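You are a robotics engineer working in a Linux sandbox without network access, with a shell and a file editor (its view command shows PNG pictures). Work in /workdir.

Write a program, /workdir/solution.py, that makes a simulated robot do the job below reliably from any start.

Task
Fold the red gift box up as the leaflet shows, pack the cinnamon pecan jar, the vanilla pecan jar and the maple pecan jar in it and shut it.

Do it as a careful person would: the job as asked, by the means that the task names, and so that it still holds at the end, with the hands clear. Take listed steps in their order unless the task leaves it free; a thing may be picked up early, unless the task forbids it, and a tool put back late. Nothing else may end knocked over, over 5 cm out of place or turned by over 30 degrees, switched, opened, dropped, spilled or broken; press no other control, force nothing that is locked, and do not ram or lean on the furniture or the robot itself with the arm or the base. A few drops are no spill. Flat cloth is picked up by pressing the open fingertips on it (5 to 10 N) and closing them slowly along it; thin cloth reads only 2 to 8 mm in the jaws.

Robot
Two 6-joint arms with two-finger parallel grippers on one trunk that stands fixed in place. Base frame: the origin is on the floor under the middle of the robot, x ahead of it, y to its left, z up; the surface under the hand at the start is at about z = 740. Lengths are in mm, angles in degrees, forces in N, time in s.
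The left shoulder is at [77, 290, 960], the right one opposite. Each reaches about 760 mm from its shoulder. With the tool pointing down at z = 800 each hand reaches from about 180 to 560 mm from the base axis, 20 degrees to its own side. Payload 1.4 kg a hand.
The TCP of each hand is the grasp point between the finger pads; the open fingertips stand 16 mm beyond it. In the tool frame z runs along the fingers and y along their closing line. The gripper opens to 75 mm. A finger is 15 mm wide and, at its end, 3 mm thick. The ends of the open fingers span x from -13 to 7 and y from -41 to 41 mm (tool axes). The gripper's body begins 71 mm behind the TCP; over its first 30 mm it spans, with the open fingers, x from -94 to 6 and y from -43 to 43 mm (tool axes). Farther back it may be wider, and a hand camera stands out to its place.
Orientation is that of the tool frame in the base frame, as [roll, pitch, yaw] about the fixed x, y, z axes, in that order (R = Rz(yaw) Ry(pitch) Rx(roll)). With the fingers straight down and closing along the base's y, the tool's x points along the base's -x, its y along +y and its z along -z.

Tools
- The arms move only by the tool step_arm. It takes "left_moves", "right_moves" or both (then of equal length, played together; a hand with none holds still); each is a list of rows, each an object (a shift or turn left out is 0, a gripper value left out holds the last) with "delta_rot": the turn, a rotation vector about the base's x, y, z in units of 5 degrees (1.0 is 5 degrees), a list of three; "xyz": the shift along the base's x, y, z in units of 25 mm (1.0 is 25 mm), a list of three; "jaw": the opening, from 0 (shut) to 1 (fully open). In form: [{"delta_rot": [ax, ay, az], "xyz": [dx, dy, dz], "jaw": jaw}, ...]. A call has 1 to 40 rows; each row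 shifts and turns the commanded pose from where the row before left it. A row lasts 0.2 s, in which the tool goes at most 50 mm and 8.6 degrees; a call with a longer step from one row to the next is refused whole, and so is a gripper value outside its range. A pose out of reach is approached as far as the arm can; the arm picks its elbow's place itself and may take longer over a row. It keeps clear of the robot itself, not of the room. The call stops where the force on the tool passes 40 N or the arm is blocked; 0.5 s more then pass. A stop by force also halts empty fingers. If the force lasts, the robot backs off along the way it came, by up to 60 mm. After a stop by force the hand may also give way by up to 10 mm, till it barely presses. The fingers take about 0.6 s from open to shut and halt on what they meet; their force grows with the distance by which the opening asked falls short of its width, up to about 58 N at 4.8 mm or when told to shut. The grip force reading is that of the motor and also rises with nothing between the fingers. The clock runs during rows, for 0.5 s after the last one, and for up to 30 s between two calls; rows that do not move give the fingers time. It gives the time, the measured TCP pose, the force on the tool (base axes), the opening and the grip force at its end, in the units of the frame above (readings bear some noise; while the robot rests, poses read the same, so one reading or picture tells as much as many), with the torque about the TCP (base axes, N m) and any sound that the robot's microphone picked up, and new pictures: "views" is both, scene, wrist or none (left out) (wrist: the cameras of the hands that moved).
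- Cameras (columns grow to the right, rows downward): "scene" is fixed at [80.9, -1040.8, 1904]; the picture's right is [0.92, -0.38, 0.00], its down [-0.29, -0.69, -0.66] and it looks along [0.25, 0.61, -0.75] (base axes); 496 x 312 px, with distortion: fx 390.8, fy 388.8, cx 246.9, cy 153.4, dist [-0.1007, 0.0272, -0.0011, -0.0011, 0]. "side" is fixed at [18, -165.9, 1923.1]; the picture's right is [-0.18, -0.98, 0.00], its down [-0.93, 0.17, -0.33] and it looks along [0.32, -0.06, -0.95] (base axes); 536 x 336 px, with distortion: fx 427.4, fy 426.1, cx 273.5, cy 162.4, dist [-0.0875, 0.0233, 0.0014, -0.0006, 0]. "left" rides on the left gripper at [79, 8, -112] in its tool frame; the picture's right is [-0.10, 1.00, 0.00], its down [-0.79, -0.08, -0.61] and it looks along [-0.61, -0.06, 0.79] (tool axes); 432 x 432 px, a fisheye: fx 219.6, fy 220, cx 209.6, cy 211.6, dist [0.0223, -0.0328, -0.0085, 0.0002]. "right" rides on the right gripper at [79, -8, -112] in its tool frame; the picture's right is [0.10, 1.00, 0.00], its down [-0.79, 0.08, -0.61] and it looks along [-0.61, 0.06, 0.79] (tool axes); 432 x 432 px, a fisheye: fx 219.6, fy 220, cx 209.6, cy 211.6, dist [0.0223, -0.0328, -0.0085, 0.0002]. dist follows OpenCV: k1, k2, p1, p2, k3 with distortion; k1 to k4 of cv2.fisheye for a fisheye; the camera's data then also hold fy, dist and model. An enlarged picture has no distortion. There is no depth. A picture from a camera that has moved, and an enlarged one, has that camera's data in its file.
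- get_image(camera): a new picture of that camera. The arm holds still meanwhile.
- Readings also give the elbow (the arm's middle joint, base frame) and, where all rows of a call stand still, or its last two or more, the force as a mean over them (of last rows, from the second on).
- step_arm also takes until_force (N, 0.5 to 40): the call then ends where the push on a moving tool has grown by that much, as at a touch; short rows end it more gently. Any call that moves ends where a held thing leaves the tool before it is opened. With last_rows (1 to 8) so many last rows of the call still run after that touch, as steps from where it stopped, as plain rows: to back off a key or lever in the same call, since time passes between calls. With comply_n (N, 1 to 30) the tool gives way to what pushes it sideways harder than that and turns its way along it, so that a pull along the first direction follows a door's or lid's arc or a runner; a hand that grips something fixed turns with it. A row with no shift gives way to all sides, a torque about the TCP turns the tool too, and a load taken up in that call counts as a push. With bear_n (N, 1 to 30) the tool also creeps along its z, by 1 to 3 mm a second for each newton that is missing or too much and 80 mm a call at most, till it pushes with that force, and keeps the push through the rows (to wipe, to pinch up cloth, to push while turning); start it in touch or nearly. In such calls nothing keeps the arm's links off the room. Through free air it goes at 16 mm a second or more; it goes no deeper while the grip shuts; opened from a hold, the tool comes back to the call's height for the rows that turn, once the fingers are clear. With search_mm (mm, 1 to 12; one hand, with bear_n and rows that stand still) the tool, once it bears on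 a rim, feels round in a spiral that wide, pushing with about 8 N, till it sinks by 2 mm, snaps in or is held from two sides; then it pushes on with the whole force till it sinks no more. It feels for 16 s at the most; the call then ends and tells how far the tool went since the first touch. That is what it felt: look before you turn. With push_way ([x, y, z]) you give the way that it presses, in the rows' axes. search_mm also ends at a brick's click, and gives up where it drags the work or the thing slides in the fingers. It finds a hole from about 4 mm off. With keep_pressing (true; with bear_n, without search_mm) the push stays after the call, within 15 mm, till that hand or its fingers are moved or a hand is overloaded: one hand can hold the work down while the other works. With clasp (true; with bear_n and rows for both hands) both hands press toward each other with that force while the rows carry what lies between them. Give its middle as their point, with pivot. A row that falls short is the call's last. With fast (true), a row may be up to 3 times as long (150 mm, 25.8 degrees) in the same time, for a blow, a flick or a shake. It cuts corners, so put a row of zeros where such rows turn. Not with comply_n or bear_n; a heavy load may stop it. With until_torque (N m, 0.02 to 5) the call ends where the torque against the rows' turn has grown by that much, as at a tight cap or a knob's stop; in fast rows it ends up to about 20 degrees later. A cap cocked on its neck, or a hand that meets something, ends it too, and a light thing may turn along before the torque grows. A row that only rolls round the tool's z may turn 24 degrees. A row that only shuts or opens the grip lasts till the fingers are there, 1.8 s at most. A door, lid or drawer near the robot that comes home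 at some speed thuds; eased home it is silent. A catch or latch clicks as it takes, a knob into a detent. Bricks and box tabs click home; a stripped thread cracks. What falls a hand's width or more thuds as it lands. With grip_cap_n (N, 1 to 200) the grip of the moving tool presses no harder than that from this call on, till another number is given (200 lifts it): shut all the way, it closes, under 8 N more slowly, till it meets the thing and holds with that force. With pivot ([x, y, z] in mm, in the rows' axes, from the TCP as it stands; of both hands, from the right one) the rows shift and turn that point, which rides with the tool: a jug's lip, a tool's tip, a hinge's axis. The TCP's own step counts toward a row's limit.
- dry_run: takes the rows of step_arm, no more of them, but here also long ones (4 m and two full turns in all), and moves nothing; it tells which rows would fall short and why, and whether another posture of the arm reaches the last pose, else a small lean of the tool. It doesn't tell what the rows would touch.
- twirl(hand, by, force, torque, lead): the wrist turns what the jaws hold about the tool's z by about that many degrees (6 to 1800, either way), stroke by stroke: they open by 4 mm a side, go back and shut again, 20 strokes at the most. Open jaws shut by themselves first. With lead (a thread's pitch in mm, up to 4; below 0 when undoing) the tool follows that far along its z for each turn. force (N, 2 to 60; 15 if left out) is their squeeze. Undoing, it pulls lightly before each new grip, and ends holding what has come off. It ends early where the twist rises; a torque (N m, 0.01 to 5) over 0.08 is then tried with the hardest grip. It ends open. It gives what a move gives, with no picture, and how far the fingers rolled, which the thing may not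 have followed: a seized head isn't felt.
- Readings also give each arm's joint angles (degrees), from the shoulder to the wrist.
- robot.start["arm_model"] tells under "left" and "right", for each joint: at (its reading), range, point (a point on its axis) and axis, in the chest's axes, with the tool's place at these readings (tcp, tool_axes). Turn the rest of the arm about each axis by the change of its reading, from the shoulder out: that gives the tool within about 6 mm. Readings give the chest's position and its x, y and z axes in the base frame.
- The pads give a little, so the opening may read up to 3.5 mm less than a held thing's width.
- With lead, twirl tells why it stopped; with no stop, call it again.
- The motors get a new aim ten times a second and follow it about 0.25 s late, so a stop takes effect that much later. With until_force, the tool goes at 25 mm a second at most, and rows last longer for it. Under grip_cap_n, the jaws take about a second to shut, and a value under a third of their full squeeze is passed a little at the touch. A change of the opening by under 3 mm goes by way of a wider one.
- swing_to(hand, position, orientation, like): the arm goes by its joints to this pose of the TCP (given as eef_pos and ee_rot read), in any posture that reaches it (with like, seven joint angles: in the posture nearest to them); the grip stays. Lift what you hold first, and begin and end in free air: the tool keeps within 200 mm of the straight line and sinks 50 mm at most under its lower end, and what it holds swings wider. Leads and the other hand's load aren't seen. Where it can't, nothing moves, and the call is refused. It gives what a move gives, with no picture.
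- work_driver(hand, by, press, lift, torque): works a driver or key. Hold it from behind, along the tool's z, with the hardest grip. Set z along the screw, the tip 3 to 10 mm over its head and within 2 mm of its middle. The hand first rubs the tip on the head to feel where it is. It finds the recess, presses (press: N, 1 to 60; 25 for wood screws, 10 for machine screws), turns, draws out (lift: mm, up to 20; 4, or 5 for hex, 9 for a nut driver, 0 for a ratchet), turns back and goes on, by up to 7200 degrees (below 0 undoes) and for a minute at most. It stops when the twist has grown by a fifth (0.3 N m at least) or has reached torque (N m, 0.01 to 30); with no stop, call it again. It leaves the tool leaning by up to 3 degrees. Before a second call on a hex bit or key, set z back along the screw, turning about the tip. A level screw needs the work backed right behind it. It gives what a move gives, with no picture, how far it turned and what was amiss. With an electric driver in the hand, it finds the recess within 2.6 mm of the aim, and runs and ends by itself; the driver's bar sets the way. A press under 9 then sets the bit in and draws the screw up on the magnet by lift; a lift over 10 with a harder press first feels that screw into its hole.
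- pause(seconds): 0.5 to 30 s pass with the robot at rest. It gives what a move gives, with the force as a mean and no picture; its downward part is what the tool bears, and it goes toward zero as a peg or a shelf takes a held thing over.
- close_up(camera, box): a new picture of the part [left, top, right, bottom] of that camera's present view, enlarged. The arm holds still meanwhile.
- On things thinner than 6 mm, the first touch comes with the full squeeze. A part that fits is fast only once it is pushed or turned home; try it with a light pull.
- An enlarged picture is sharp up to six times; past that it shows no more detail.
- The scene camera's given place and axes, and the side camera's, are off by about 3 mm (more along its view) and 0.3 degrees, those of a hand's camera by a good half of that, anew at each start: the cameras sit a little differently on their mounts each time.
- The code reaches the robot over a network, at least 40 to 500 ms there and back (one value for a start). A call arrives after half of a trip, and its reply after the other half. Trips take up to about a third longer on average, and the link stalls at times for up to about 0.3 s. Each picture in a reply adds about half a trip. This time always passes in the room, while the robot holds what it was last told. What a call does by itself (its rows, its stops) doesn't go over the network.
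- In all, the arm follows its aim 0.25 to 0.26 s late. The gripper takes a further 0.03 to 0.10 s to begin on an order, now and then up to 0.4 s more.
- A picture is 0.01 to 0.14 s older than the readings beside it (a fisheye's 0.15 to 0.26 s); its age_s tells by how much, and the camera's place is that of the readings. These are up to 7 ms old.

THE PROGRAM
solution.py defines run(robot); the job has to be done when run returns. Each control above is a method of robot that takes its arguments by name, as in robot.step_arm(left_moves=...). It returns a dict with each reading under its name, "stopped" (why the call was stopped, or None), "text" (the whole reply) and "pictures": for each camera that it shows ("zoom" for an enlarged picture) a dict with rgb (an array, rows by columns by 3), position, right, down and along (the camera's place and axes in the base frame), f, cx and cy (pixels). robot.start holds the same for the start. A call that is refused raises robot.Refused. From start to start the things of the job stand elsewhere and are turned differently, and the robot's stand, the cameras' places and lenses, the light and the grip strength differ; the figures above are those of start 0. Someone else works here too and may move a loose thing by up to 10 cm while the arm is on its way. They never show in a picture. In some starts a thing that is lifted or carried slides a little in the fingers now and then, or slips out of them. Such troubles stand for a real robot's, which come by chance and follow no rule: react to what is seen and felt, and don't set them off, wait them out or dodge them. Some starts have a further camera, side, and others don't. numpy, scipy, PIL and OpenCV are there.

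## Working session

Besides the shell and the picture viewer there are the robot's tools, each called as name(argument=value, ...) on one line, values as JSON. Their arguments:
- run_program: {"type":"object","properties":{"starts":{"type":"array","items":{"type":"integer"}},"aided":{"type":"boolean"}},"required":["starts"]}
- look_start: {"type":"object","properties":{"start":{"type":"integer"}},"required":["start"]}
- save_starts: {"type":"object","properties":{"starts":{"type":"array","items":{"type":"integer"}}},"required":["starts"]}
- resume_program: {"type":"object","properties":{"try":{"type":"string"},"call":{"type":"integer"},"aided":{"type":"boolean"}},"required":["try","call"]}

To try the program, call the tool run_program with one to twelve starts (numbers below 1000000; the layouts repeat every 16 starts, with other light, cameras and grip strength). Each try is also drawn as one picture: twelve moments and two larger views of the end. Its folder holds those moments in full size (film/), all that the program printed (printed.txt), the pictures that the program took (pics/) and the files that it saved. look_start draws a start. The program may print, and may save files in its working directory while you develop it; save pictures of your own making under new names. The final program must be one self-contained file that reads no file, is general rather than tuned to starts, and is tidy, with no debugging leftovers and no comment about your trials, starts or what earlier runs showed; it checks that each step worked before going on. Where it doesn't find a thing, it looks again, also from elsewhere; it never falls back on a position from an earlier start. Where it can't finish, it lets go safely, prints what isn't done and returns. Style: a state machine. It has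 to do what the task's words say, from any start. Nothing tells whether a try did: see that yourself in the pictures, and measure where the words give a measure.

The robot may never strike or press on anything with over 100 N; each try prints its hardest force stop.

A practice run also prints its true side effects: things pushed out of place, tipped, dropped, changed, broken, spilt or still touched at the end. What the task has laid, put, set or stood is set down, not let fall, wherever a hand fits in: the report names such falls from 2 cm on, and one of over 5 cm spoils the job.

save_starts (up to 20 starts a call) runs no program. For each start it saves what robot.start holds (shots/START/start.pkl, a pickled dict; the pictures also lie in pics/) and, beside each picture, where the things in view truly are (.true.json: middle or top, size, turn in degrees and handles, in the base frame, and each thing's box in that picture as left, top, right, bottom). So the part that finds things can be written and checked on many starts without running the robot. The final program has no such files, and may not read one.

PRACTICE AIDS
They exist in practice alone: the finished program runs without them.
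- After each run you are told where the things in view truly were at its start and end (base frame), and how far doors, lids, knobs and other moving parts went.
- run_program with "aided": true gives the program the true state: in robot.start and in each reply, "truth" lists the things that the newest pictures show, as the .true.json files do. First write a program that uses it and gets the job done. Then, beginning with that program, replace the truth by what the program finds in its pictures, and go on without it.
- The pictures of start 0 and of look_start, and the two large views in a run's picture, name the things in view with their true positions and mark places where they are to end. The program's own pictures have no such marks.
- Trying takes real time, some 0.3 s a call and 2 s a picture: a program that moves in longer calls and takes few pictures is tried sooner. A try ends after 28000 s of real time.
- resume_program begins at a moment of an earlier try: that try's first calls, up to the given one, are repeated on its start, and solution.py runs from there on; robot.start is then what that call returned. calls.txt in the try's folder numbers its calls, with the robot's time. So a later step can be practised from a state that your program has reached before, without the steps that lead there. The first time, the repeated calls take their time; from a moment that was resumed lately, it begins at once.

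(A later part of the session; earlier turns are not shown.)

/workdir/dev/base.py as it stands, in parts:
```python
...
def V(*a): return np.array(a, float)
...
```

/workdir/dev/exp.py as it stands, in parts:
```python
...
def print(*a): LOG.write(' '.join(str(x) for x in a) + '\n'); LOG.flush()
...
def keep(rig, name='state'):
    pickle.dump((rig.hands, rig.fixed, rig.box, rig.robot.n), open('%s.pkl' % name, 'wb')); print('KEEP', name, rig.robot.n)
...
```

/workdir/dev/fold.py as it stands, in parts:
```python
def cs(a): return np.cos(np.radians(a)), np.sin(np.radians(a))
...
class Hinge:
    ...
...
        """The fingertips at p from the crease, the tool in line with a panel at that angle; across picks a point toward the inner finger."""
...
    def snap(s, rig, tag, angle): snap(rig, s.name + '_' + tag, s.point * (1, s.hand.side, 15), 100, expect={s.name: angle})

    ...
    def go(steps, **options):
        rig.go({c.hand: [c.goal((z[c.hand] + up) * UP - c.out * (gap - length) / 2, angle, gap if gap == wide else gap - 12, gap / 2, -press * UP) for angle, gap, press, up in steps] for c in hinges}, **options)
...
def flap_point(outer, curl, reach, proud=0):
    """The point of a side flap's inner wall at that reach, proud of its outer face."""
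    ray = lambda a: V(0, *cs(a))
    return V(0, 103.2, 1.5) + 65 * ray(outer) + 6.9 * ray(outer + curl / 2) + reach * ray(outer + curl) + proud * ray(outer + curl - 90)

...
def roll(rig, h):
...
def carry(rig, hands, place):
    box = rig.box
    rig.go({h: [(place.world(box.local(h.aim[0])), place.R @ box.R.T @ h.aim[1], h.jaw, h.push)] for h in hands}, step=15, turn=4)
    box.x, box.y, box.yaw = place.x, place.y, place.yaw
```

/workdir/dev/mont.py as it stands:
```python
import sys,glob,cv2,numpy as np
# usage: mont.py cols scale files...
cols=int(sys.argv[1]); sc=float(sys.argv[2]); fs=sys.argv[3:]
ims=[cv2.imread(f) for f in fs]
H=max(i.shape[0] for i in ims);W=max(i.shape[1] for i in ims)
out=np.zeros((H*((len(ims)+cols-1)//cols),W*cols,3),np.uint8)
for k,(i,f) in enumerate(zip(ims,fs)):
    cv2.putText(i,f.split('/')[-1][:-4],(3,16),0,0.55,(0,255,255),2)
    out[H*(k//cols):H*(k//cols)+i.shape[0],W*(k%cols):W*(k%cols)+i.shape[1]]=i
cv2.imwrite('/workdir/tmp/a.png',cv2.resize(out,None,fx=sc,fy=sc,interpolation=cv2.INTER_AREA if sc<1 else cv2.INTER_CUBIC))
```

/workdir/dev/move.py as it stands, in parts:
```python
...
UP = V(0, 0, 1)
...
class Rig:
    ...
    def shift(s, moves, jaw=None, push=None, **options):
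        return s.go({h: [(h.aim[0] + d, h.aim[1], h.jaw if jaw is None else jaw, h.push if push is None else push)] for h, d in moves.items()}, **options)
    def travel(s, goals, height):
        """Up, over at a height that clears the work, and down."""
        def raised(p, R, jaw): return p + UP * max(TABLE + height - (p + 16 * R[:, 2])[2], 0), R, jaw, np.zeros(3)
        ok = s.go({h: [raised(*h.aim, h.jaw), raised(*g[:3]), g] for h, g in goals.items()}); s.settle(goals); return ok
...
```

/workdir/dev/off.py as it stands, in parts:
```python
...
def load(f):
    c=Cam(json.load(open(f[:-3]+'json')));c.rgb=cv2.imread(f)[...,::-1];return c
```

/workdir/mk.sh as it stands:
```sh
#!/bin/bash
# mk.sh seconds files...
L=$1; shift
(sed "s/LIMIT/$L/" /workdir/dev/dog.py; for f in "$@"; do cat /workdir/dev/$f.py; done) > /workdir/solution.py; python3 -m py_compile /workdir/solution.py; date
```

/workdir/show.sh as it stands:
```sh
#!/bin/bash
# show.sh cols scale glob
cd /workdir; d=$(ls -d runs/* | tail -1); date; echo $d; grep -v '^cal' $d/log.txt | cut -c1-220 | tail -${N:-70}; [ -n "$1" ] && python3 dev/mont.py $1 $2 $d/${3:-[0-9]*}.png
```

```bash
cd /workdir && cat dev/exp.py dev/fold.py dev/e9.py
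```

```text
import copy
np.set_printoptions(precision=1, suppress=True, linewidth=200)
LOG = open('log.txt', 'w')
def print(*a): LOG.write(' '.join(str(x) for x in a) + '\n'); LOG.flush()
NAMES = {'front wall': 'front', 'back wall': 'back', 'lid': 'lid', 'tuck flap': 'flap'}
for _a, _b in (('left', 'L'), ('right', 'R')):
    NAMES.update({_a + ' ' + k: v + _b for k, v in {'outer wall': 'outer', 'wall top': 'top', 'inner wall': 'inner', 'front ear': 'fear', 'back ear': 'bear', 'lid wing': 'wing'}.items()})
class Spy:
    def __init__(s, robot): s._r = robot; s.start = robot.start; s.Refused = robot.Refused; s.n = 0; s.T = {}; s.note(robot.start)
    def note(s, r):
        for t in r.get('truth') or []: s.T[t['name']] = t
        for line in (r.get('text') or '').split('\n'):
            if 'click' in line or line and not line.startswith(('taken', 'time', 'left_', 'right_', 'chest', 'left joints', 'right joints', 'truth', 'stops so far')) and 'picture' not in line[:40] and 'times; it has' not in line: print('   >', s.n, line.replace('the force on the tool changed by as much as was asked', 'TOUCH').split('; the commanded')[0][:170])
    def __getattr__(s, k):
        def f(**kw):
            r = getattr(s._r, k)(**kw); s.n += 1; s.note(r); return r
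        return f
    def angles(s): return {NAMES[k[13:]]: t['now'] for k, t in s.T.items() if k[13:] in NAMES}
    def box(s):
        t = s.T['red gift box']; return Box(t['centre'][0], t['centre'][1], t['yaw'] + 90, s.angles())
def zoom(rig, name, P, half):
    c = rig.fixed[name]; u = c.project(P); w = half * c.f[0] / np.linalg.norm(P - c.pos); H, W = c.size
    return rig.robot.close_up(camera=name, box=[int(max(u[0] - w * 1.6, 0)), int(max(u[1] - w, 0)), int(min(u[0] + w * 1.6, W)), int(min(u[1] + w, H))])['pictures']['zoom']
def snap(rig, tag, P=(20, 0, 40), half=170, cams=('scene',), wrists=(), expect={}):
    sp = rig.robot; b = rig.box; old = dict(b.ang); sp.T = {k: v for k, v in sp.T.items() if k[13:] not in NAMES}; got = {}
    tell(rig, tag, b)
    for c in cams: got[c] = Cam(zoom(rig, c, b.world(P), half))
    for h in wrists: got[h] = rig.wrist(h)
    for k, c in got.items(): cv2.imwrite('%03d_%s_%s.png' % (sp.n, tag, k), c.rgb[:336, :, ::-1])
    new = sp.angles(); old.update(expect); old.update(new)
    if 'red gift box' in sp.T:
        t = sp.T['red gift box']; b.x, b.y, b.yaw, b.ang = t['centre'][0], t['centre'][1], t['yaw'] + 90, old
        print('#', sp.n, tag, 't', rig.r.get('time'), 'box', *[int(v) for v in t['centre'] + [t['yaw'] + 90, t['tilt']]], ' '.join('%s=%d' % (k, v) for k, v in sorted(new.items()) if abs(v) > 1.5))
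    pickle.dump((got, b, new), open('%03d_%s.pkl' % (sp.n, tag), 'wb'))
def tell(rig, tag, box):
    o = ''
    for n, h in rig.hands.items():
        if np.abs(h.read[0] - getattr(h, 'told', 0)).max() < .5 and h.push[2] == 0: continue
        h.told = h.read[0]; p = h.point(); f = lambda v: ','.join('%d' % round(x) for x in v)
        o += ' | %s %s e %s F %s o%d' % (n[0], f(box.local(p)), f((p - h.aim[0] - 16 * h.aim[1][:, 2]) @ box.R), f(h.force @ box.R), h.opening)
    print('  ', tag + o)
def record(rig):
    with open('joints.pkl', 'ab') as f:
        for n, h in rig.hands.items(): pickle.dump((n, h.q, h.read, h.cmd, h.force, rig.r[n + '_moment'], h.push), f)
def keep(rig, name='state'):
    pickle.dump((rig.hands, rig.fixed, rig.box, rig.robot.n), open('%s.pkl' % name, 'wb')); print('KEEP', name, rig.robot.n)
def begin(robot, saved=None):
    sp = Spy(robot)
    if saved:
        rig = Rig.__new__(Rig); rig.robot = sp; rig.hands, rig.fixed, rig.box, sp.n = pickle.load(open('/workdir/runs/' + saved + '.pkl', 'rb')); rig.take(sp.pause(seconds=.5)); return rig
    rig = Rig(sp); rig.fixed = {k: Cam(v) for k, v in robot.start['pictures'].items() if k not in HANDS}
    for c in rig.fixed.values(): c.size = c.rgb.shape[:2]; c.rgb = None
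    box = rig.box = sp.box()
    def look():
        for n, h in rig.hands.items():
            c = rig.wrist(n); c0 = copy.copy(c)
            _, _, cov, hits = fit_box([c], box, np.zeros(19), [(15, 5)], (30, 24, 16, 10, 6, 4, 3))
            if hits[0] > 80: print('cal', n, hits, h.learn(c0, c, cov[0]))
    for x, y, z, a, b_, c_ in ((330, 130, 900, 0, 0, 0), (330, 100, 830, -30, 0, -50), (400, 130, 830, -10, -30, 20), (280, 150, 830, 15, 15, -20), (330, 140, 830, 0, 0, -80)):
        rig.go({rig.hands[n]: [(V(x, sg * y + box.y / 2, z), rx(sg * a) @ ry(b_) @ rz(sg * c_) @ DOWN, 0, np.zeros(3))] for n, sg in (('left', 1), ('right', -1))}); look()
    for h in rig.hands.values(): print(h.cal)
    return rig
def relook(rig, hands):
    for h in hands:
        c = rig.wrist(h.name); c0 = copy.copy(c); _, _, cov, hits = fit_box([c], rig.box, np.zeros(19), [(5, 2)])
        if hits[0] > 50:
            aim = h.aim; print('   relook', h.name, hits, h.learn(c0, c, cov[0])); rig.go({h: [(*aim, h.jaw, h.push)]})
def run(robot):
    rig = begin(robot, SAVED)
    try: trial(rig, rig.box, rig.hands['left'], rig.hands['right'])
    except Trouble as e: print('TROUBLE', e); snap(rig, 'trouble'); keep(rig, 'trouble')
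def cs(a): return np.cos(np.radians(a)), np.sin(np.radians(a))
def crease_moment(width, angle):
    """N mm that a crease of this width takes at its first fold to that angle."""
    return 0.02 * width * min(angle, 5.7 + 0.43 * angle)

def hold(rig, h, x, y, height=40, **attitude):
    rig.travel({h: goal(rig.box, h, (x, y, 13), **attitude)}, height); return rig.land([h], 10, 27)

class Hinge:
    """A crease that lies on the table, as one hand works on it."""
    def __init__(s, rig, hand, name, point, outward, length, width, aside=0):
        s.aside = aside; s.box, s.hand, s.name, s.point, s.out, s.length, s.width = rig.box, hand, name, V(*point, 1.5), V(*outward, 0), length, width
    @property
    def angle(s): return s.box.ang[s.name] + (s.box.ang['top' + s.name[-1]] if s.name.startswith('inner') else 0)
    def along(s, angle): c, n = cs(angle); return s.out * c + UP * n
    def goal(s, p, angle, jaw=0, across=0, push=(0, 0, 0)):
        """The fingertips at p from the crease, the tool in line with a panel at that angle; across picks a point toward the inner finger."""
        if s.out[0]: return goal(s.box, s.hand, s.point + p, s.aside, 90 - angle, -90, jaw, (0, across, 16), push)
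        return goal(s.box, s.hand, s.point + p, 90 - angle, s.aside, 0, jaw, (0, -across, 16), push)
    def snap(s, rig, tag, angle): snap(rig, s.name + '_' + tag, s.point * (1, s.hand.side, 15), 100, expect={s.name: angle})

def pry(rig, hinges, height=40):
    """Pinches flat panels between edge and crease and rocks them up."""
    hands = [c.hand for c in hinges]; wide = min(hinges[0].length + 11, 75); length = hinges[0].length
    rig.travel({c.hand: c.goal(c.out * length / 2 + 10 * UP, 87.5, wide) for c in hinges}, height); relook(rig, hands); rig.settle(hands)
    above = {h: h.aim[0][2] for h in hands}; rig.land(hands, 10, 20); z = {h: h.aim[0][2] - above[h] + 11.5 for h in hands}
    def go(steps, **options):
        rig.go({c.hand: [c.goal((z[c.hand] + up) * UP - c.out * (gap - length) / 2, angle, gap if gap == wide else gap - 12, gap / 2, -press * UP) for angle, gap, press, up in steps] for c in hinges}, **options)
    for low, top, press in ((87.5, 118, 20), (89, 120, 14), (89, 120, 12)):
        go([(low, wide, press * .7, 0)] * 2 + [(low, length, press, 0)] * 5, grip_cap_n=12)
        go([(a, length, press, 0) for a in (89, 91, 93, 96, top)], turn=4); tell(rig, 'rocked', rig.box)
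        go([(top, wide, 8, 0)] * 2)
    go([(100, wide, 0, 30)], grip_cap_n=200)
    for c in hinges: c.snap(rig, 'pried', 18)

def clamp(rig, hinges, height=40):
    """Takes slightly raised panels by their edges and brings them up to 55 degrees."""
    hands = [c.hand for c in hinges]; ready, shut, lift = {}, {}, {}
    for c in hinges:
        h = c.hand; start = c.angle; edge = c.length * c.along(start) - 1.5 * UP
        depth = min((edge[2] - 6) / c.along(55)[2], 18); tip = edge - depth * c.along(55); c.reach = c.length - depth
        ready[h] = c.goal(tip + c.out * (5 + depth * cs(55)[0]), 55, 30, -15)
        shut[h] = [c.goal(tip, 55, 30, -15)] + [c.goal(tip, 55, 20, -10)] * 2 + [c.goal(tip, 55, 0, -10)]
        lift[h] = [c.goal(c.length * c.along(a) - depth * c.along(55), 55, 0, -w) for a, w in zip(np.linspace(start, 55, 6), np.linspace(6, 0, 6))]
    rig.travel(ready, height); relook(rig, hands); rig.settle(hands)
    rig.go(shut, step=6); tell(rig, 'shut', rig.box); rig.go(lift)

def swing(rig, c, *angles):
    path = [a for a0, a1 in zip(angles, angles[1:]) for a in np.linspace(a0, a1, int(abs(a1 - a0) / 7.5) + 2)]
    rig.go({c.hand: [c.goal(c.reach * c.along(a), a) for a in path]})

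def let_go(rig, c, angle):
    rig.go({c.hand: [c.goal(c.reach * c.along(angle), angle, 30)] * 3 + [c.goal((c.length + 15) * c.along(angle), angle, 30)]})

def push_over(rig, hinges, top, lean=70, height=85):
    """Presses standing panels over with the tips of the shut fingers, and lets them come back."""
    def at(c, a, load, gap=0):
        r = c.length - 12; normal = c.along(a + 90)
        return c.goal(r * c.along(a) - (4.5 + gap) * normal - 3 * UP, lean, push=load * normal * crease_moment(c.width, a) / r)
    rig.travel({c.hand: at(c, c.box.ang[c.name], 0, 12) for c in hinges}, height)
    rig.go({c.hand: [at(c, a, min(k / 8, 1)) for k, a in enumerate(np.linspace(c.box.ang[c.name], top, 16))] for c in hinges})
    for c in hinges: c.snap(rig, 'over', top)
    rest = .57 * (top - 10)
    rig.go({c.hand: [at(c, a, k, 10 * (1 - k) ** 3) for a, k in zip(np.linspace(top, rest, 8), np.linspace(.8, 0, 8))] for c in hinges})
    rig.shift({c.hand: 35 * UP for c in hinges})
    for c in hinges: c.snap(rig, 'rest', rest)

def drag(rig, target):
    box = rig.box; hands = list(rig.hands.values()); att = dict(out=10, back=10)
    rig.travel({h: goal(box, h, (20, 85, 13), **att) for h in hands}, 60); rig.land(hands, 10, 12)
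    grips = {h: (box.local(h.aim[0]), box.R.T @ h.aim[1]) for h in hands}; a = V(box.x, box.y, box.yaw); paths = {h: [] for h in hands}
    for t in np.linspace(0, 1, 5):
        b, ahead = Box(*(a + t * (target - a))), Box(*(a + (t + .01) * (target - a)))
        for h, (p, R) in grips.items(): paths[h].append((b.world(p), b.R @ R, 0, 5 * unit(ahead.world(p) - b.world(p)) - 12 * UP))
    rig.go(paths, step=15); tell(rig, 'dragged', box); rig.shift({h: 0 * UP for h in hands}, push=-12 * UP); rig.shift({h: 25 * UP for h in hands}, push=0 * UP, step=10)

def twist_ears(rig, place, top):
    box = rig.box; L, R = hands = list(rig.hands.values()); start = {L: box.ang['fearL'], R: box.ang['fearR']}; wall = box.ang['front']
    def g(h, a, jaw, at=box, wall=wall, spin=None):
        c, s = cs(a); return goal(at, h, V(-56.5, 100, 1.5) + ry(wall - 90) @ V(36 * s, 36 * c, 38), back=90 - wall, spin=min(90 - a, 74), jaw=jaw)
    rig.travel({h: g(h, start[h], 60) for h in hands}, 85)
    rig.go({h: [g(h, a, jaw) for a, jaw in zip(np.linspace(start[h], max(start[h], 16), 6), (50, 40, 28, 16, 8, 0))] for h in hands})
    arc = lambda *a: [v for a0, a1 in zip(a, a[1:]) for v in np.linspace(a0, a1, 6)[1:]]
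    rig.go({h: [g(h, a, 0) for a in arc(max(start[h], 16), 72)] + [g(h, 72, 0, place)] for h in hands})
    box.x, box.y, box.yaw = place.x, place.y, place.yaw
    rig.go({L: [g(L, a, 0, place) for a in arc(72, 115, top)]}); snap(rig, 'topL', expect=dict(fearL=top, fearR=85))
    rig.go({L: [g(L, a, 0, place) for a in arc(top, 115, 76)]}); rig.go({R: [g(R, a, 0, place) for a in arc(72, 115, top)]}); snap(rig, 'topR', expect=dict(fearL=85, fearR=top))
    rig.go({R: [g(R, a, 0, place) for a in arc(top, 120, 85)]})
    rig.go({h: [g(h, 85, 40, place)] * 3 for h in hands}); rig.shift({h: 50 * UP for h in hands}); snap(rig, 'ears', expect=dict(fearL=88, fearR=88))

def flap_point(outer, curl, reach, proud=0):
    """The point of a side flap's inner wall at that reach, proud of its outer face."""
    ray = lambda a: V(0, *cs(a))
    return V(0, 103.2, 1.5) + 65 * ray(outer) + 6.9 * ray(outer + curl / 2) + reach * ray(outer + curl) + proud * ray(outer + curl - 90)

def raise_sides(rig):
    box = rig.box; hinges = [Hinge(rig, h, 'inner' + h.name[0].upper(), (0, 174), (0, 1), 64.2, 107) for h in rig.hands.values()]
    for _ in range(3):
        low = [c for c in hinges if c.angle < 12]
        if low: pry(rig, low, 90)
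    keep(rig, 'sidepried'); clamp(rig, hinges)
    def g(c, outer, curl, jaw=0, off=0): return goal(box, c.hand, flap_point(outer, curl, c.reach + off), 90 - outer - curl, jaw=jaw)
    rig.go({c.hand: [g(c, a, max(55 - a, 4)) for a in range(0, 90, 8)] for c in hinges}); snap(rig, 'sides', expect=dict(outerL=88, outerR=88, topL=7, topR=7, innerL=7, innerR=7))
    rig.go({c.hand: [g(c, a, 8) for a in range(80, 45, -8)] + [g(c, 48, 8, 30)] * 3 + [g(c, 48, 8, 30, 35)] for c in hinges}); snap(rig, 'sidesfree', expect=dict(outerL=45, outerR=45))

def raise_back(rig, first, second):
    box = rig.box
    def g(h, wall, lean, jaw=0, off=0):
        return goal(box, h, V(56.5, 100, 0) + ry(-wall) @ V(40, 0, 28) + off * ry(-lean) @ UP, back=lean, jaw=jaw)
    rig.travel({first: g(first, 0, 0, 30), second: g(second, 55, 18, 30, 50)}, 125)
    rig.go({first: [g(first, 0, 0)] + [g(first, a, a) for a in np.linspace(0, 57, 8)]}); snap(rig, 'back55', expect=dict(back=55))
    rig.go({second: [g(second, 55, 18, 30)]}); rig.go({second: [g(second, 55, 18)]})
    rig.go({first: [g(first, 57, 57, 30)] * 3 + [g(first, 57, 45, 30, 70)]})
    rig.go({second: [g(second, a, a - 37) for a in np.linspace(55, 89, 6)]}); snap(rig, 'back90', expect=dict(back=89))

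def roll(rig, h):
    box = rig.box; k = h.name[0].upper(); outer0, curl0 = box.ang['outer' + k], box.ang['top' + k] + box.ang['inner' + k]
    def g(outer, curl, gap=0, jaw=None, down=0):
        lean = min(30, (180 - curl) / 2); p = flap_point(outer, curl, 45, 1.5 + gap + 3 * (outer + curl < 150)) - down * UP
        w = np.clip((104.2 - p[1]) / cs(lean)[0], 8, 75) if curl > 85 else 60
        return goal(box, h, p, lean, 30, jaw=w if jaw is None else jaw, on=(0, -w / 2, 16))
    def see(outer, curl): snap(rig, 'roll%s%d' % (k, curl), (0, 90 * h.side, 40), 70, ('scene' if h.side < 0 else 'side',), expect={'outer' + k: outer, 'top' + k: curl / 2, 'inner' + k: curl / 2})
    rig.travel({h: g(outer0, curl0, 14)}, 135)
    rig.go({h: [g(a, c) for a, c in zip(np.linspace(outer0, 90, 7), np.interp(range(7), (0, 3, 6), (curl0, curl0 + 15, 70)))] + [g(90, 90)]})
    rig.go({h: [g(90, c) for c in range(95, 141, 7)]})
    rig.go({h: [g(90, c) for c in range(145, 181, 7)]}); see(90, 179)
    rig.go({h: [g(90, 180, jaw=0)] * 2}, grip_cap_n=12)
    rig.go({h: [g(90, 180, jaw=12)] * 3}); see(90, 180)
    rig.go({h: [g(90, 180, jaw=40)] * 3}, grip_cap_n=200); rig.shift({h: 70 * UP})

def carry(rig, hands, place):
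    box = rig.box
    rig.go({h: [(place.world(box.local(h.aim[0])), place.R @ box.R.T @ h.aim[1], h.jaw, h.push)] for h in hands}, step=15, turn=4)
    box.x, box.y, box.yaw = place.x, place.y, place.yaw
SAVED = '039_start9/moved'
def trial(rig, box, L, R):
    rig.travel({R: goal(box, R, (4, 100, 24), 0, 28, 0, 24)}, 85)
    rig.shift({R: 0 * UP}, jaw=0, grip_cap_n=10); snap(rig, 'both', (-20, -90, 40), 60)
    rig.shift({R: -9 * UP}, push=-12 * UP, step=2); snap(rig, 'down', (-40, -50, 40), 60)
    rig.shift({R: 0 * UP}, push=-4 * UP, grip_cap_n=200)
    rig.shift({L: 0 * UP}, jaw=25); rig.shift({L: 70 * UP + V(-50, 0, 0)}); snap(rig, 'held', (0, 30, 40), 70, ('side',)); keep(rig, 'held')
    roll(rig, L)
    rig.go({L: [goal(box, L, (0, 130, 110), 40, 30)]}); snap(rig, 'free', (0, 70, 40), 70, ('side',), ['left']); keep(rig, 'rolled')
```

```bash
cd /workdir && ./show.sh 3 1 && ls runs/040_start9 runs/040_start9/film && cat dev/fake.py dev/dog.py && ls tmp pics | head -80
```

```text
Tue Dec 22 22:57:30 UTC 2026
runs/040_start9
   both | r 4,-99,23 e 0,1,-1 F 0,-1,1 o2
# 262 both t 423.7 box 395 2 743 -2 1 bearL=91 bearR=86 fearL=85 fearR=87 innerL=18 innerR=13 outerL=33 outerR=37
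   down | l 32,98,41 e 1,-2,1 F -1,0,2 o2 | r 1,-98,14 e -3,2,-1 F -1,1,12 o3
# 264 down t 426.3 box 396 3 742 -2 0 bearL=91 bearR=88 fearL=85 fearR=88 innerL=18 innerR=13 outerL=33 outerR=37
   held | l -20,96,109 e 0,-1,-2 F 3,-2,-2 o25 | r 3,-100,16 e 0,2,1 F -1,1,6 o2
# 268 held t 431.0 box 396 3 742 -2 1 bearL=91 bearR=88 fearL=85 fearR=88 innerL=18 innerR=13 outerL=33 outerR=37
KEEP held 268
   > 274 stopped in row 6 (left hand): the force on the tool passed its limit at 43 N (the readings are from after the stop)
TROUBLE stopped in row 6 (left hand): the force on the tool passed its limit at 43 N (the readings are from after the stop); the commanded pose is now the measured one
   trouble | l 14,110,38 e 0,0,0 F -4,2,13 o51 | r 7,-115,18 e 4,-14,3 F -1,-4,8 o2
# 275 trouble t 442.1 box 405 -20 743 -5 1 bearL=91 bearR=92 fearL=71 fearR=92 innerL=33 innerR=13 outerL=31 outerR=37 topL=37
KEEP trouble 275
runs/040_start9:
262_both.pkl
262_both_scene.png
264_down.pkl
264_down_scene.png
268_held.pkl
268_held_side.png
275_trouble.pkl
275_trouble_scene.png
calls.txt
film
film.png
held.pkl
joints.pkl
log.txt
pics
printed.txt
solution.py
trouble.pkl

runs/040_start9/film:
00_414s.png
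01_414s.png
02_414s.png
03_436s.png
04_436s.png
05_436s.png
06_436s.png
07_436s.png
08_436s.png
09_443s.png
10_443s.png
11_443s.png
# offline kinematic check: python3 dev/fake.py [x y yaw]  (runs solution.py with a fake robot)
import sys, pickle, os
os.chdir('/workdir/tmp'); FAKE = True
exec(open('/workdir/solution.py').read())
from scipy.spatial import cKDTree
import builtins
def print(*a): builtins.print(*a)
def _box(lo, hi, g=9):
    ax = [np.linspace(a, b, max(2, int((b - a) / g) + 1)) for a, b in zip(lo, hi)]; P = np.stack(np.meshgrid(*ax), -1).reshape(-1, 3)
    return P[((P == lo) | (P == hi)).any(1)]
OUT = np.array([(6.5,16),(-7,16),(-38.5,-21),(-54.5,-37),(-70.5,-46),(-91.5,-52),(-91.5,-62),(6.5,-62)], float)
_f = np.concatenate([np.linspace(a, b, int(np.linalg.norm(b - a) / 3) + 2) for a, b in zip(OUT, np.roll(OUT, -1, 0))] + [np.array([(x, z) for x in range(-90, 6, 7) for z in range(-60, 16, 7) if cv2.pointPolygonTest(OUT.astype('f4'), (x, z), False) > 0])])
def cloud(name, w):
    t = np.interp(-_f[:, 1], (-16, 12, 54), (3, 8.5, 25)); sg = 1 if name == 'left' else -1
    parts = {'finger': np.concatenate([np.c_[_f[:, 0], s * (w / 2 + k * t), _f[:, 1]] for s in (1, -1) for k in (0, 1)]),
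      'body': np.r_[_box(V(-94, -48, -85), V(6, 48, -62)), _box(V(-92, -w / 2 - 25, -72), V(6, w / 2 + 25, -60))],
      'motor': np.array([(-44 + r * np.cos(a), r * np.sin(a), z) for z in range(-270, -80, 10) for r in [32 if z > -170 else 45] for a in np.arange(0, 6.28, .3)]),
      'camera': np.r_[np.linspace((-14, 0, -105), (80, 8 * sg, -118), 14), _box(V(72, 8 * sg - 14, -140), V(104, 8 * sg + 14, -106))]}
    return np.concatenate(list(parts.values())), np.concatenate([[k] * len(v) for k, v in parts.items()])
class Fake:
    Refused = RuntimeError
    def __init__(s):
        s.start = pickle.load(open('/workdir/shots/9/start.pkl', 'rb')); s.r = {k: v for k, v in s.start.items() if k not in ('pictures', 'truth')}; s.r['text'] = ''
        s.arm = {h: Arm(s.start['arm_model'][h], s.start['chest position']) for h in HANDS}; s.p = {h: read_pose(s.r, h) for h in HANDS}
        s.q = {h: s.arm[h].at.copy() for h in HANDS}; s.w = dict.fromkeys(HANDS, 75.); s.t = 0; s.box = None; s.worst = {}
    def note(s, k, d, what):
        if d < s.worst.get(k, (1e9,))[0]: s.worst[k] = (round(float(d)), what)
    def clouds(s):
        C = {}
        for h in HANDS:
            P, lab = cloud(h, s.w[h]); C[h] = (P @ s.p[h][1].T + s.p[h][0], lab, P)
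        return C
    def check(s):
        C = s.clouds(); L = {}
        for h in HANDS:
            P, lab, T = C[h]; m = T[:, 2] < -5; k = np.argmin(P[m, 2]); s.note('table', P[m, 2][k] - TABLE, h[0] + lab[m][k])
            d = np.hypot(np.maximum(P[:, 0] - 155, 0), np.maximum(np.abs(P[:, 2] - 812) - 23, 0)); s.note('beam', d.min(), h[0] + lab[d.argmin()])
            J = s.arm[h].fk(s.q[h])[2]; L[h] = np.r_[np.linspace(J[2], J[3], 12), np.linspace(J[3], J[4], 4)]
            m = np.minimum(s.q[h] - s.arm[h].range[:, 0], s.arm[h].range[:, 1] - s.q[h]); s.note('joint', m.min(), h[0] + str(m.argmin()))
        d, i = cKDTree(C['left'][0]).query(C['right'][0]); k = d.argmin(); s.note('hands', d[k], C['left'][1][i[k]] + '/' + C['right'][1][k])
        s.note('hands', cKDTree(L['left']).query(L['right'])[0].min() - 90, 'arms')
        for a, b in (HANDS, HANDS[::-1]): s.note('hands', cKDTree(C[a][0]).query(L[b])[0].min() - 45, 'hand/arm')
    def card(s, box, skip=()):
        pl = box.placed(); out = []
        for h, (P, lab, T) in s.clouds().items():
            for i, n in enumerate(PANELS):
                if n in skip: continue
                q = (P - pl[1][i]) @ pl[0][i]; poly = np.array(PANELS[n][3], 'f4'); near = np.flatnonzero((np.abs(q[:, 2]) < 9) & (q[:, :2] > poly.min(0) - 9).all(1) & (q[:, :2] < poly.max(0) + 9).all(1))
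                if not len(near): continue
                d = np.array([np.hypot(max(abs(q[k, 2]) - 1.5, 0), max(-cv2.pointPolygonTest(poly, (float(q[k, 0]), float(q[k, 1])), True), 0)) for k in near])
                if d.min() < 5: k = near[d < max(d.min() + .1, 2)]; out.append('%s:%s-%s %d z%d..%d' % (h[0], lab[near[d.argmin()]], n, d.min(), T[k, 2].min(), T[k, 2].max()))
        return out
    def step_arm(s, left_moves=None, right_moves=None, **kw):
        M = {h: m for h, m in zip(HANDS, (left_moves, right_moves)) if m}
        for k in range(len(left_moves or right_moves)):
            for h, m in M.items():
                r = m[k]; s.p[h] = s.p[h][0] + 25 * np.array(r['xyz']), rv(5 * np.array(r['delta_rot'])) @ s.p[h][1]; s.w[h] = 75 * r['jaw']
                s.q[h], miss = s.arm[h].ik(*s.p[h], s.q[h])
                if np.linalg.norm(r['xyz']) > 2 or np.linalg.norm(r['delta_rot']) > 1.72: print('ROW TOO LONG')
            s.check(); s.t += .2
        for h, (P, _, _) in s.clouds().items():
            s.r[h + '_eef_pos'] = s.p[h][0]; s.r[h + '_ee_rot'] = Rot.from_matrix(s.p[h][1]).as_euler('xyz', degrees=True); s.r[h + '_opening'] = s.w[h]
            s.r[h + '_joint angles'] = np.insert(s.q[h], 2, 0); s.r[h + '_force'] = [0, 0, max(0, 744 - P[:, 2].min()) * 12]
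        s.t += .8; s.r['time'] = s.t; return dict(s.r)
    def pause(s, seconds): return dict(s.r)
    def report(s, tag, box):
        lim = {'table': 6, 'beam': 25, 'joint': 8, 'hands': 25}
        print('%-14s t=%d' % (tag, s.t), ' '.join('%s=%d(%s)' % (k, *v) for k, v in s.worst.items() if v[0] < lim[k]), '|', ', '.join(s.card(box))); s.worst = {}
fake = Fake(); POSE = [float(a) for a in sys.argv[1:4]] or [388, 30, 8]
def begin(robot, saved=None):
    rig = Rig(robot); rig.box = Box(*POSE); robot.box = lambda: rig.box; robot.angles = lambda: rig.box.ang; robot.n = 0; return rig
def snap(rig, tag, *a, expect={}, **k): rig.box.ang.update(expect); fake.report(tag, rig.box)
def tell(*a, **k): pass
keep = record = relook = tell
Hand.STIFF = Hand.STIFF * 1e6
Rig.land = lambda s, hands, drop, force: s.shift({h: -drop * UP for h in hands})
run(fake)
import threading as _th, os as _os
def _bark():
    open('WATCHDOG', 'w').write('fired'); _os._exit(3)
_dog = _th.Timer(LIMIT, _bark); _dog.daemon = True; _dog.start()
import sys as _sys
__name__ = 'sol'
class _Mod:
    def __getattr__(s, k):
        try: return globals()[k]
        except KeyError: raise AttributeError(k)
_sys.modules['sol'] = _Mod()
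pics:

tmp:
a.png
all_left.png
all_right.png
all_scene.png
all_side.png
b.png
cal.pkl
f00.png
f01.png
f02.png
f03.png
f04.png
f05.png
f06.png
f07.png
f08.png
f09.png
f10.png
f11.png
f12.png
f13.png
f14.png
f15.png
f16.png
f17.png
f18.png
f19.png
f20.png
f21.png
f22.png
f23.png
f24.png
f25.png
log.txt
r.py
```

View /workdir/tmp/a.png

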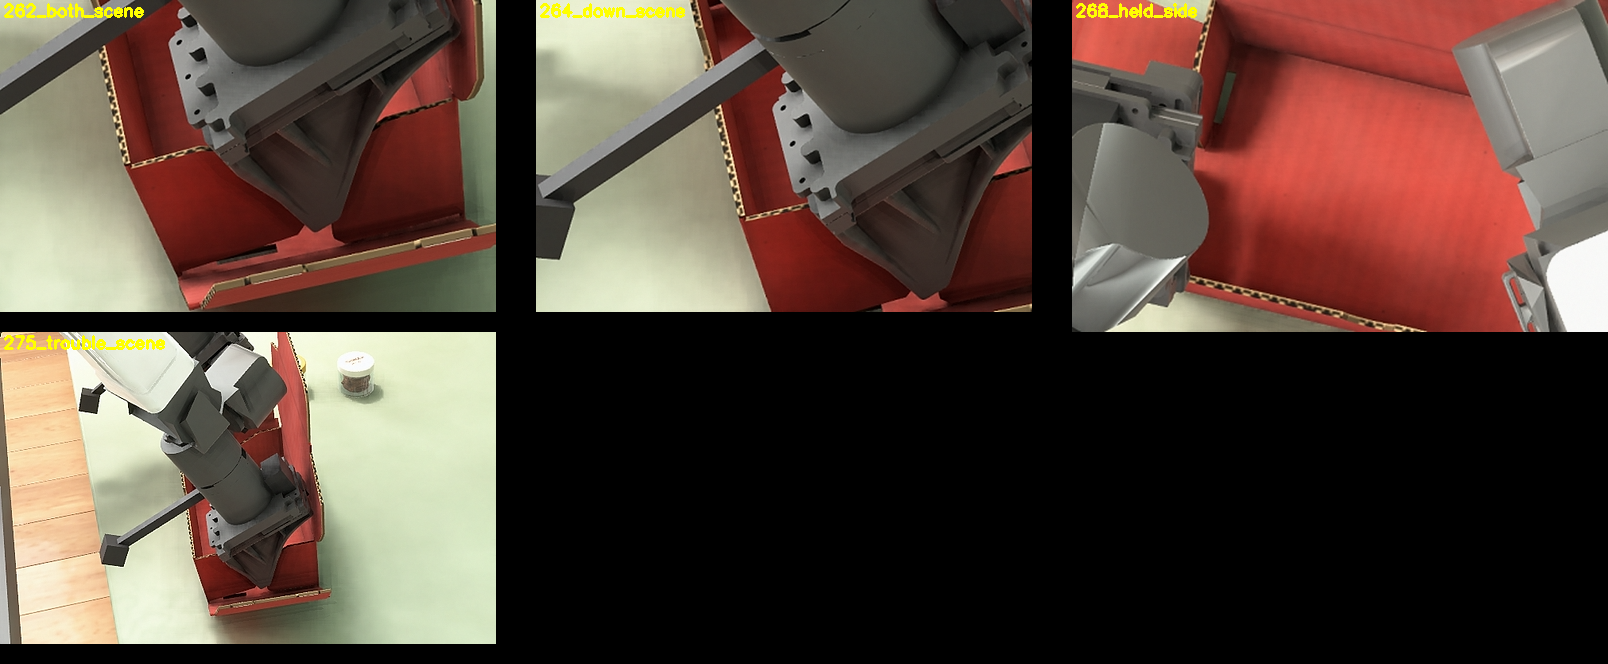

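```bash
cd /workdir && cat runs/039_start9/log.txt | cut -c1-220; ls runs/039_start9 runs/040_start9/pics; python3 - <<'E'
import json
d=json.load(open('shots/9/pics/'+[f for f in __import__('os').listdir('shots/9/pics') if 'scene.true' in f][0]))
print(json.dumps(d)[:3500])
E
python3 dev/mont.py 3 1 runs/039_start9/[0-9]*.png
```

```text
   moved | l 30,99,42 e 1,-2,2 F -2,1,2 o2
# 258 moved t 417.1 box 395 2 743 -2 1 back=90 bearL=91 fearL=85 fearR=85 innerL=18 innerR=13 outerL=33 outerR=39
KEEP moved 258
   rollR179 | l 33,101,41 e 2,1,1 F 0,0,1 o2 | r 5,-92,27 e 5,8,5 F -3,1,5 o8
# 264 rollR179 t 428.7 box 396 6 742 -2 0 bearL=92 bearR=89 fearL=85 fearR=90 innerL=18 innerR=112 outerL=33 outerR=89 topR=60
   rollR180 | l 30,95,40 e 1,-1,0 F 0,0,0 o2 | r 5,-97,24 e 5,2,3 F -3,-2,4 o12
# 267 rollR180 t 431.8 box 395 4 742 -2 0 bearL=91 bearR=90 fearL=85 fearR=89 innerL=18 innerR=120 outerL=33 outerR=90 topR=55
   free | l 32,96,41 e 1,-2,0 F 0,-1,1 o2 | r 1,-130,110 e 1,0,0 F 1,0,1 o0
# 273 free t 436.8 box 397 2 742 -1 0 bearL=90 fearL=85 fearR=86 innerL=18 innerR=68 outerL=33 outerR=49 topR=33
KEEP rolled 273
   press | r -13,-99,72 e -3,0,0 F -3,0,22 o0
# 277 press t 443.1 box 397 2 742 -1 0 bearL=89 bearR=90 fearL=85 fearR=88 innerR=80 outerL=33 outerR=48 topR=38
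   free | r 0,-130,109 e 0,0,-1 F 0,-1,2 o0
# 280 free t 446.0 box 397 2 742 -1 0 bearL=89 fearL=85 fearR=86 innerL=18 innerR=68 outerL=33 outerR=47 topR=34
KEEP rollR 280
runs/039_start9:
258_moved.pkl
258_moved_scene.png
264_rollR179.pkl
264_rollR179_scene.png
267_rollR180.pkl
267_rollR180_scene.png
273_free.pkl
273_free_left.png
273_free_scene.png
273_free_side.png
277_press.pkl
277_press_scene.png
280_free.pkl
280_free_left.png
280_free_side.png
calls.txt
film
film.png
joints.pkl
log.txt
moved.pkl
pics
printed.txt
rollR.pkl
rolled.pkl
solution.py

runs/040_start9/pics:
310_zoom.json
310_zoom.png
314_zoom.json
314_zoom.png
316_zoom.json
316_zoom.png
320_zoom.json
320_zoom.png
328_zoom.json
328_zoom.png
{"time_s": 0.0, "things": [{"name": "red gift box", "centre": [388.0, 30.0, 741.0], "size": [206.0, 113.0, 3.0], "yaw": -82.0, "tilt": 0, "foot_top_z": [740.0, 743.0], "box": [177, 150, 233, 198]}, {"name": "cinnamon pecan jar", "centre": [518.0, 240.0, 761.0], "size": [48.0, 48.0, 43.0], "yaw": -59.0, "tilt": 0, "foot_top_z": [740.0, 783.0], "box": [220, 117, 233, 133]}, {"name": "red gift box inside", "top": [392.0, 31.0, 743.0], "size": [162.0, 86.0], "yaw": -82.0}, {"name": "vanilla pecan jar", "centre": [604.0, 217.0, 761.0], "size": [48.0, 48.0, 43.0], "yaw": 11.0, "tilt": 0, "foot_top_z": [740.0, 783.0], "box": [244, 117, 257, 133]}, {"name": "maple pecan jar", "centre": [361.0, -273.0, 761.0], "size": [48.0, 48.0, 43.0], "yaw": -90.0, "tilt": 0, "foot_top_z": [740.0, 783.0], "box": [208, 231, 228, 257]}, {"name": "red gift box right front ear", "centre": [319.0, -106.0, 741.0], "handles": [[325.0, -124.0, 741.0]], "moves": "turns", "axis": [-0.99, -0.14, 0.0], "pivot": [313.0, -81.0, 741.0], "now": -0.0, "shut_open": [90.0, 0.0], "box": [177, 198, 202, 215]}, {"name":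 "red gift box right outer wall", "centre": [407.0, -104.0, 741.0], "moves": "turns", "axis": [-0.99, -0.14, 0.0], "pivot": [402.0, -72.0, 741.0], "now": -0.0, "shut_open": [90.0, 0.0], "box": [198, 187, 243, 214]}, {"name": "red gift box front wall", "centre": [300.0, 18.0, 741.0], "moves": "turns", "axis": [-0.14, 0.99, 0.0], "pivot": [332.0, 23.0, 741.0], "now": 0.0, "shut_open": [90.0, 0.0], "box": [159, 159, 197, 205]}, {"name": "red gift box right wall top", "centre": [412.0, -140.0, 741.0], "moves": "turns", "axis": [-0.99, -0.14, 0.0], "pivot": [411.0, -136.0, 741.0], "now": 0.0, "shut_open": [90.0, 0.0], "box": [207, 201, 243, 214]}, {"name": "red gift box right inner wall", "centre": [417.0, -175.0, 741.0], "handles": [[420.0, -199.0, 741.0]], "moves": "turns", "axis": [-0.99, -0.14, 0.0], "pivot": [412.0, -143.0, 741.0], "now": 0.0, "shut_open": [90.0, 0.0], "box": [207, 202, 251, 230]}, {"name": "red gift box right back ear", "centre": [492.0, -81.0, 741.0], "handles": [[491.0, -101.0, 741.0]], "moves": "turns", "axis": [-0.99, -0.14, 0.0], "pivot": [491.0, -56.0, 741.0], "now": 0.0, "shut_open": [90.0, 0.0], "box": [234, 180, 255, 197]}, {"name": "large flame ring", "centre": [355.0, 380.0, 749.0], "size": [58.0, 58.0, 18.0], "yaw": -81.0, "tilt": 0, "foot_top_z": [740.0, 758.0], "box": [169, 111, 177, 121]}, {"name": "red gift box back wall", "centre": [476.0, 43.0, 741.0], "moves": "turns", "axis": [0.14, -0.99, 0.0], "pivot": [444.0, 38.0, 741.0], "now": -0.0, "shut_open": [90.0, 0.0], "box": [210, 145, 252, 187]}, {"name": "red gift box left front ear", "centre": [284.0, 142.0, 741.0], "handles": [[285.0, 162.0, 741.0]], "moves": "turns", "axis": [0.99, 0.14, 0.0], "pivot": [285.0, 117.0, 741.0], "now": -0.0, "shut_open": [90.0, 0.0], "box": [158, 151, 176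, 164]}, {"name": "red gift box left outer wall", "centre": [369.0, 165.0, 741.0], "moves": "turns", "axis": [0.99, 0.14, 0.0], "pivot": [374.0, 133.0, 741.0], "now": -0.0, "shut_open": [90.0, 0.0], "box": [172, 141, 209, 158]}, {"name": "red gift box right lid wing", "centre": [579.0, -60.0, 741.0], "handles": [[594.0, -82.0, 741.0]], "moves": "turns", "axis": [-0.99, -0.14, 0.0], "pivot": [574.0, -36.0, 741.0], "now": 0.0, "shut_open": [90.0, 0.0], "box": [252, 169, 284, 186]}]}
```

View /workdir/tmp/a.png

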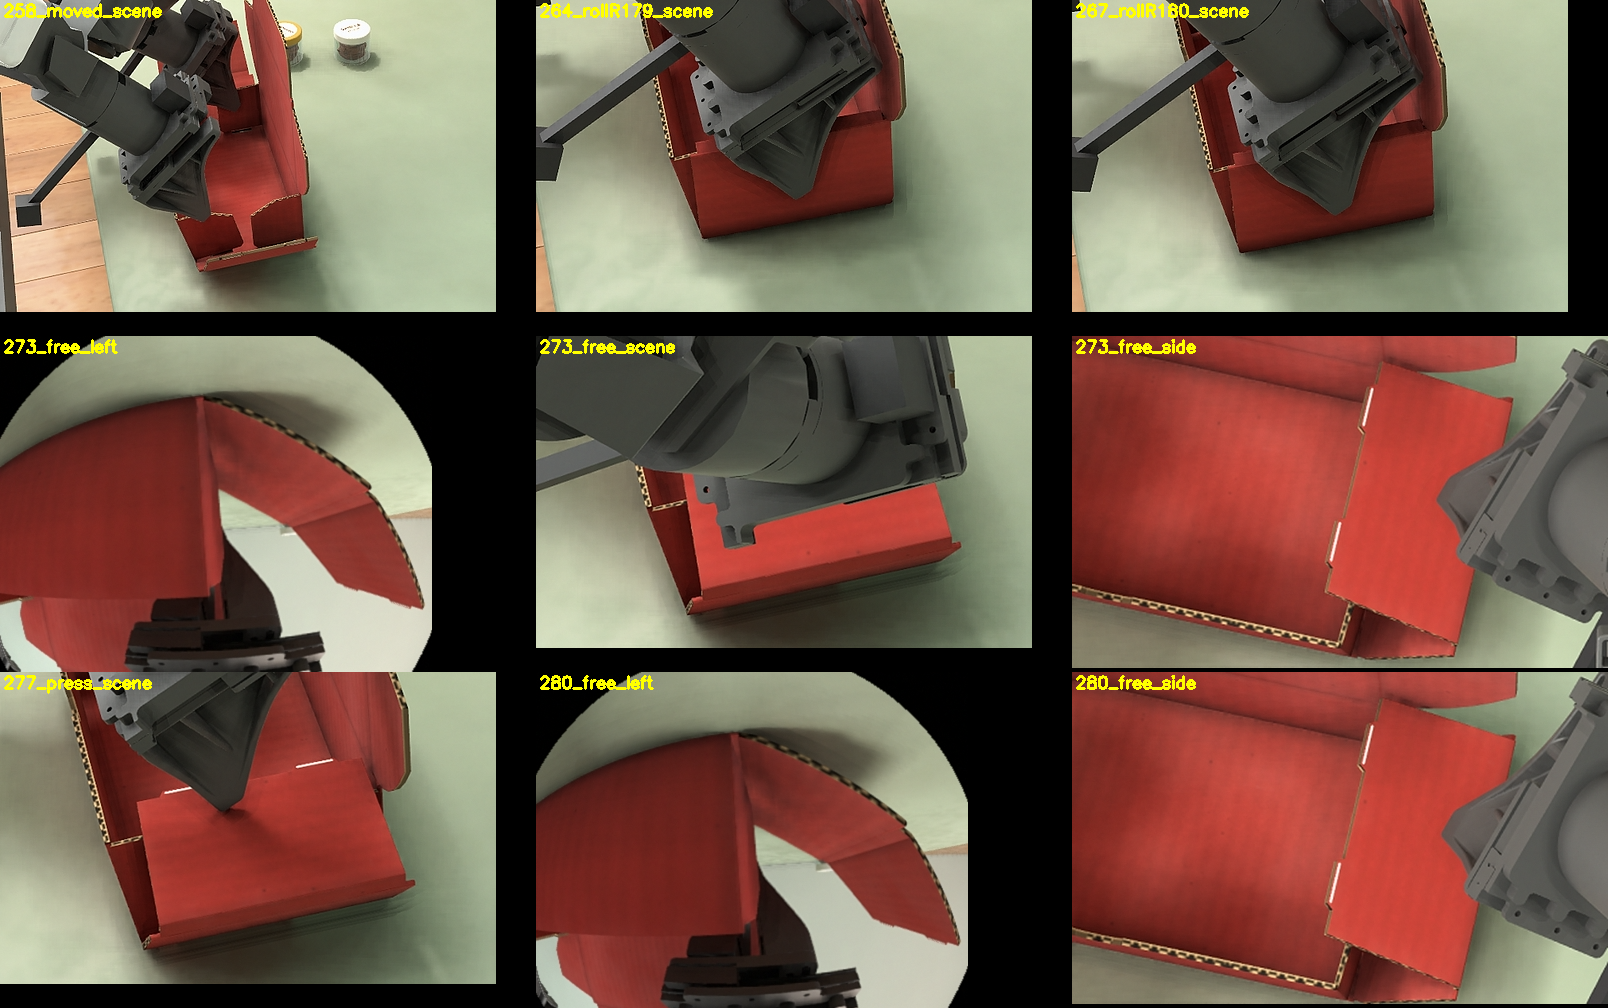

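```bash
cd /workdir && python3 - <<'E'
s=open('dev/fold.py').read()
a=s.index('def roll(rig, h):'); b=s.index('def carry(')
s=s[:a]+'''def roll(rig, h, between=None):
    box = rig.box; k = h.name[0].upper(); outer0, curl0 = box.ang['outer' + k], box.ang['top' + k] + box.ang['inner' + k]
    def g(outer, curl, gap=0, jaw=None, down=0):
        lean = min(30, (180 - curl) / 2); p = flap_point(outer, curl, 45, 1.5 + gap + 3 * (outer + curl < 150)) - down * UP
        w = np.clip((104.2 - p[1]) / cs(lean)[0], 8, 75) if curl > 85 else 60
        return goal(box, h, p, lean, 30, jaw=w if jaw is None else jaw, on=(0, -w / 2, 16))
    def see(outer, curl): snap(rig, 'roll%s%d' % (k, curl), (0, 90 * h.side, 40), 70, ('scene' if h.side < 0 else 'side',), expect={'outer' + k: outer, 'top' + k: curl / 2, 'inner' + k: curl / 2})
    rig.travel({h: g(outer0, curl0, 14)}, 135)
    rig.go({h: [g(a, c) for a, c in zip(np.linspace(outer0, 90, 7), np.interp(range(7), (0, 3, 6), (curl0, curl0 + 15, 70)))] + [g(90, 90)]}); see(90, 90)
    if between: between()
    keep(rig, 'half' + k)
    rig.go({h: [g(90, c) for c in range(95, 141, 7)]})
    rig.go({h: [g(90, c) for c in range(145, 181, 7)]}); see(90, 179); keep(rig, 'pinched' + k)
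    rig.go({h: [g(90, 180, down=10)]}, step=3); see(90, 180)
    rig.go({h: [g(90, 180, jaw=14, down=10)] * 3}); see(90, 181)

'''+s[b:]
open('dev/fold.py','w').write(s)
E
cat > dev/e9.py <<'E'
SAVED = '039_start9/moved'
def trial(rig, box, L, R):
    rig.travel({R: goal(box, R, (4, 100, 26), 0, 28, 0, 24)}, 85)
    rig.shift({R: 0 * UP}, jaw=0)
    rig.shift({L: 0 * UP}, jaw=25); rig.shift({L: 70 * UP + V(-50, 0, 0)})
    def between():
        rig.shift({R: 0 * UP}, jaw=0, grip_cap_n=10)
        rig.shift({R: -12 * UP}, push=-12 * UP, step=2)
        rig.shift({R: 0 * UP}, push=-4 * UP, grip_cap_n=200); snap(rig, 'down', (-60, 0, 30), 30)
    roll(rig, L, between); keep(rig, 'rolled')
E
./mk.sh 600 base model see move exp fold e9
```

```text
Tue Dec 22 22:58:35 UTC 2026
```

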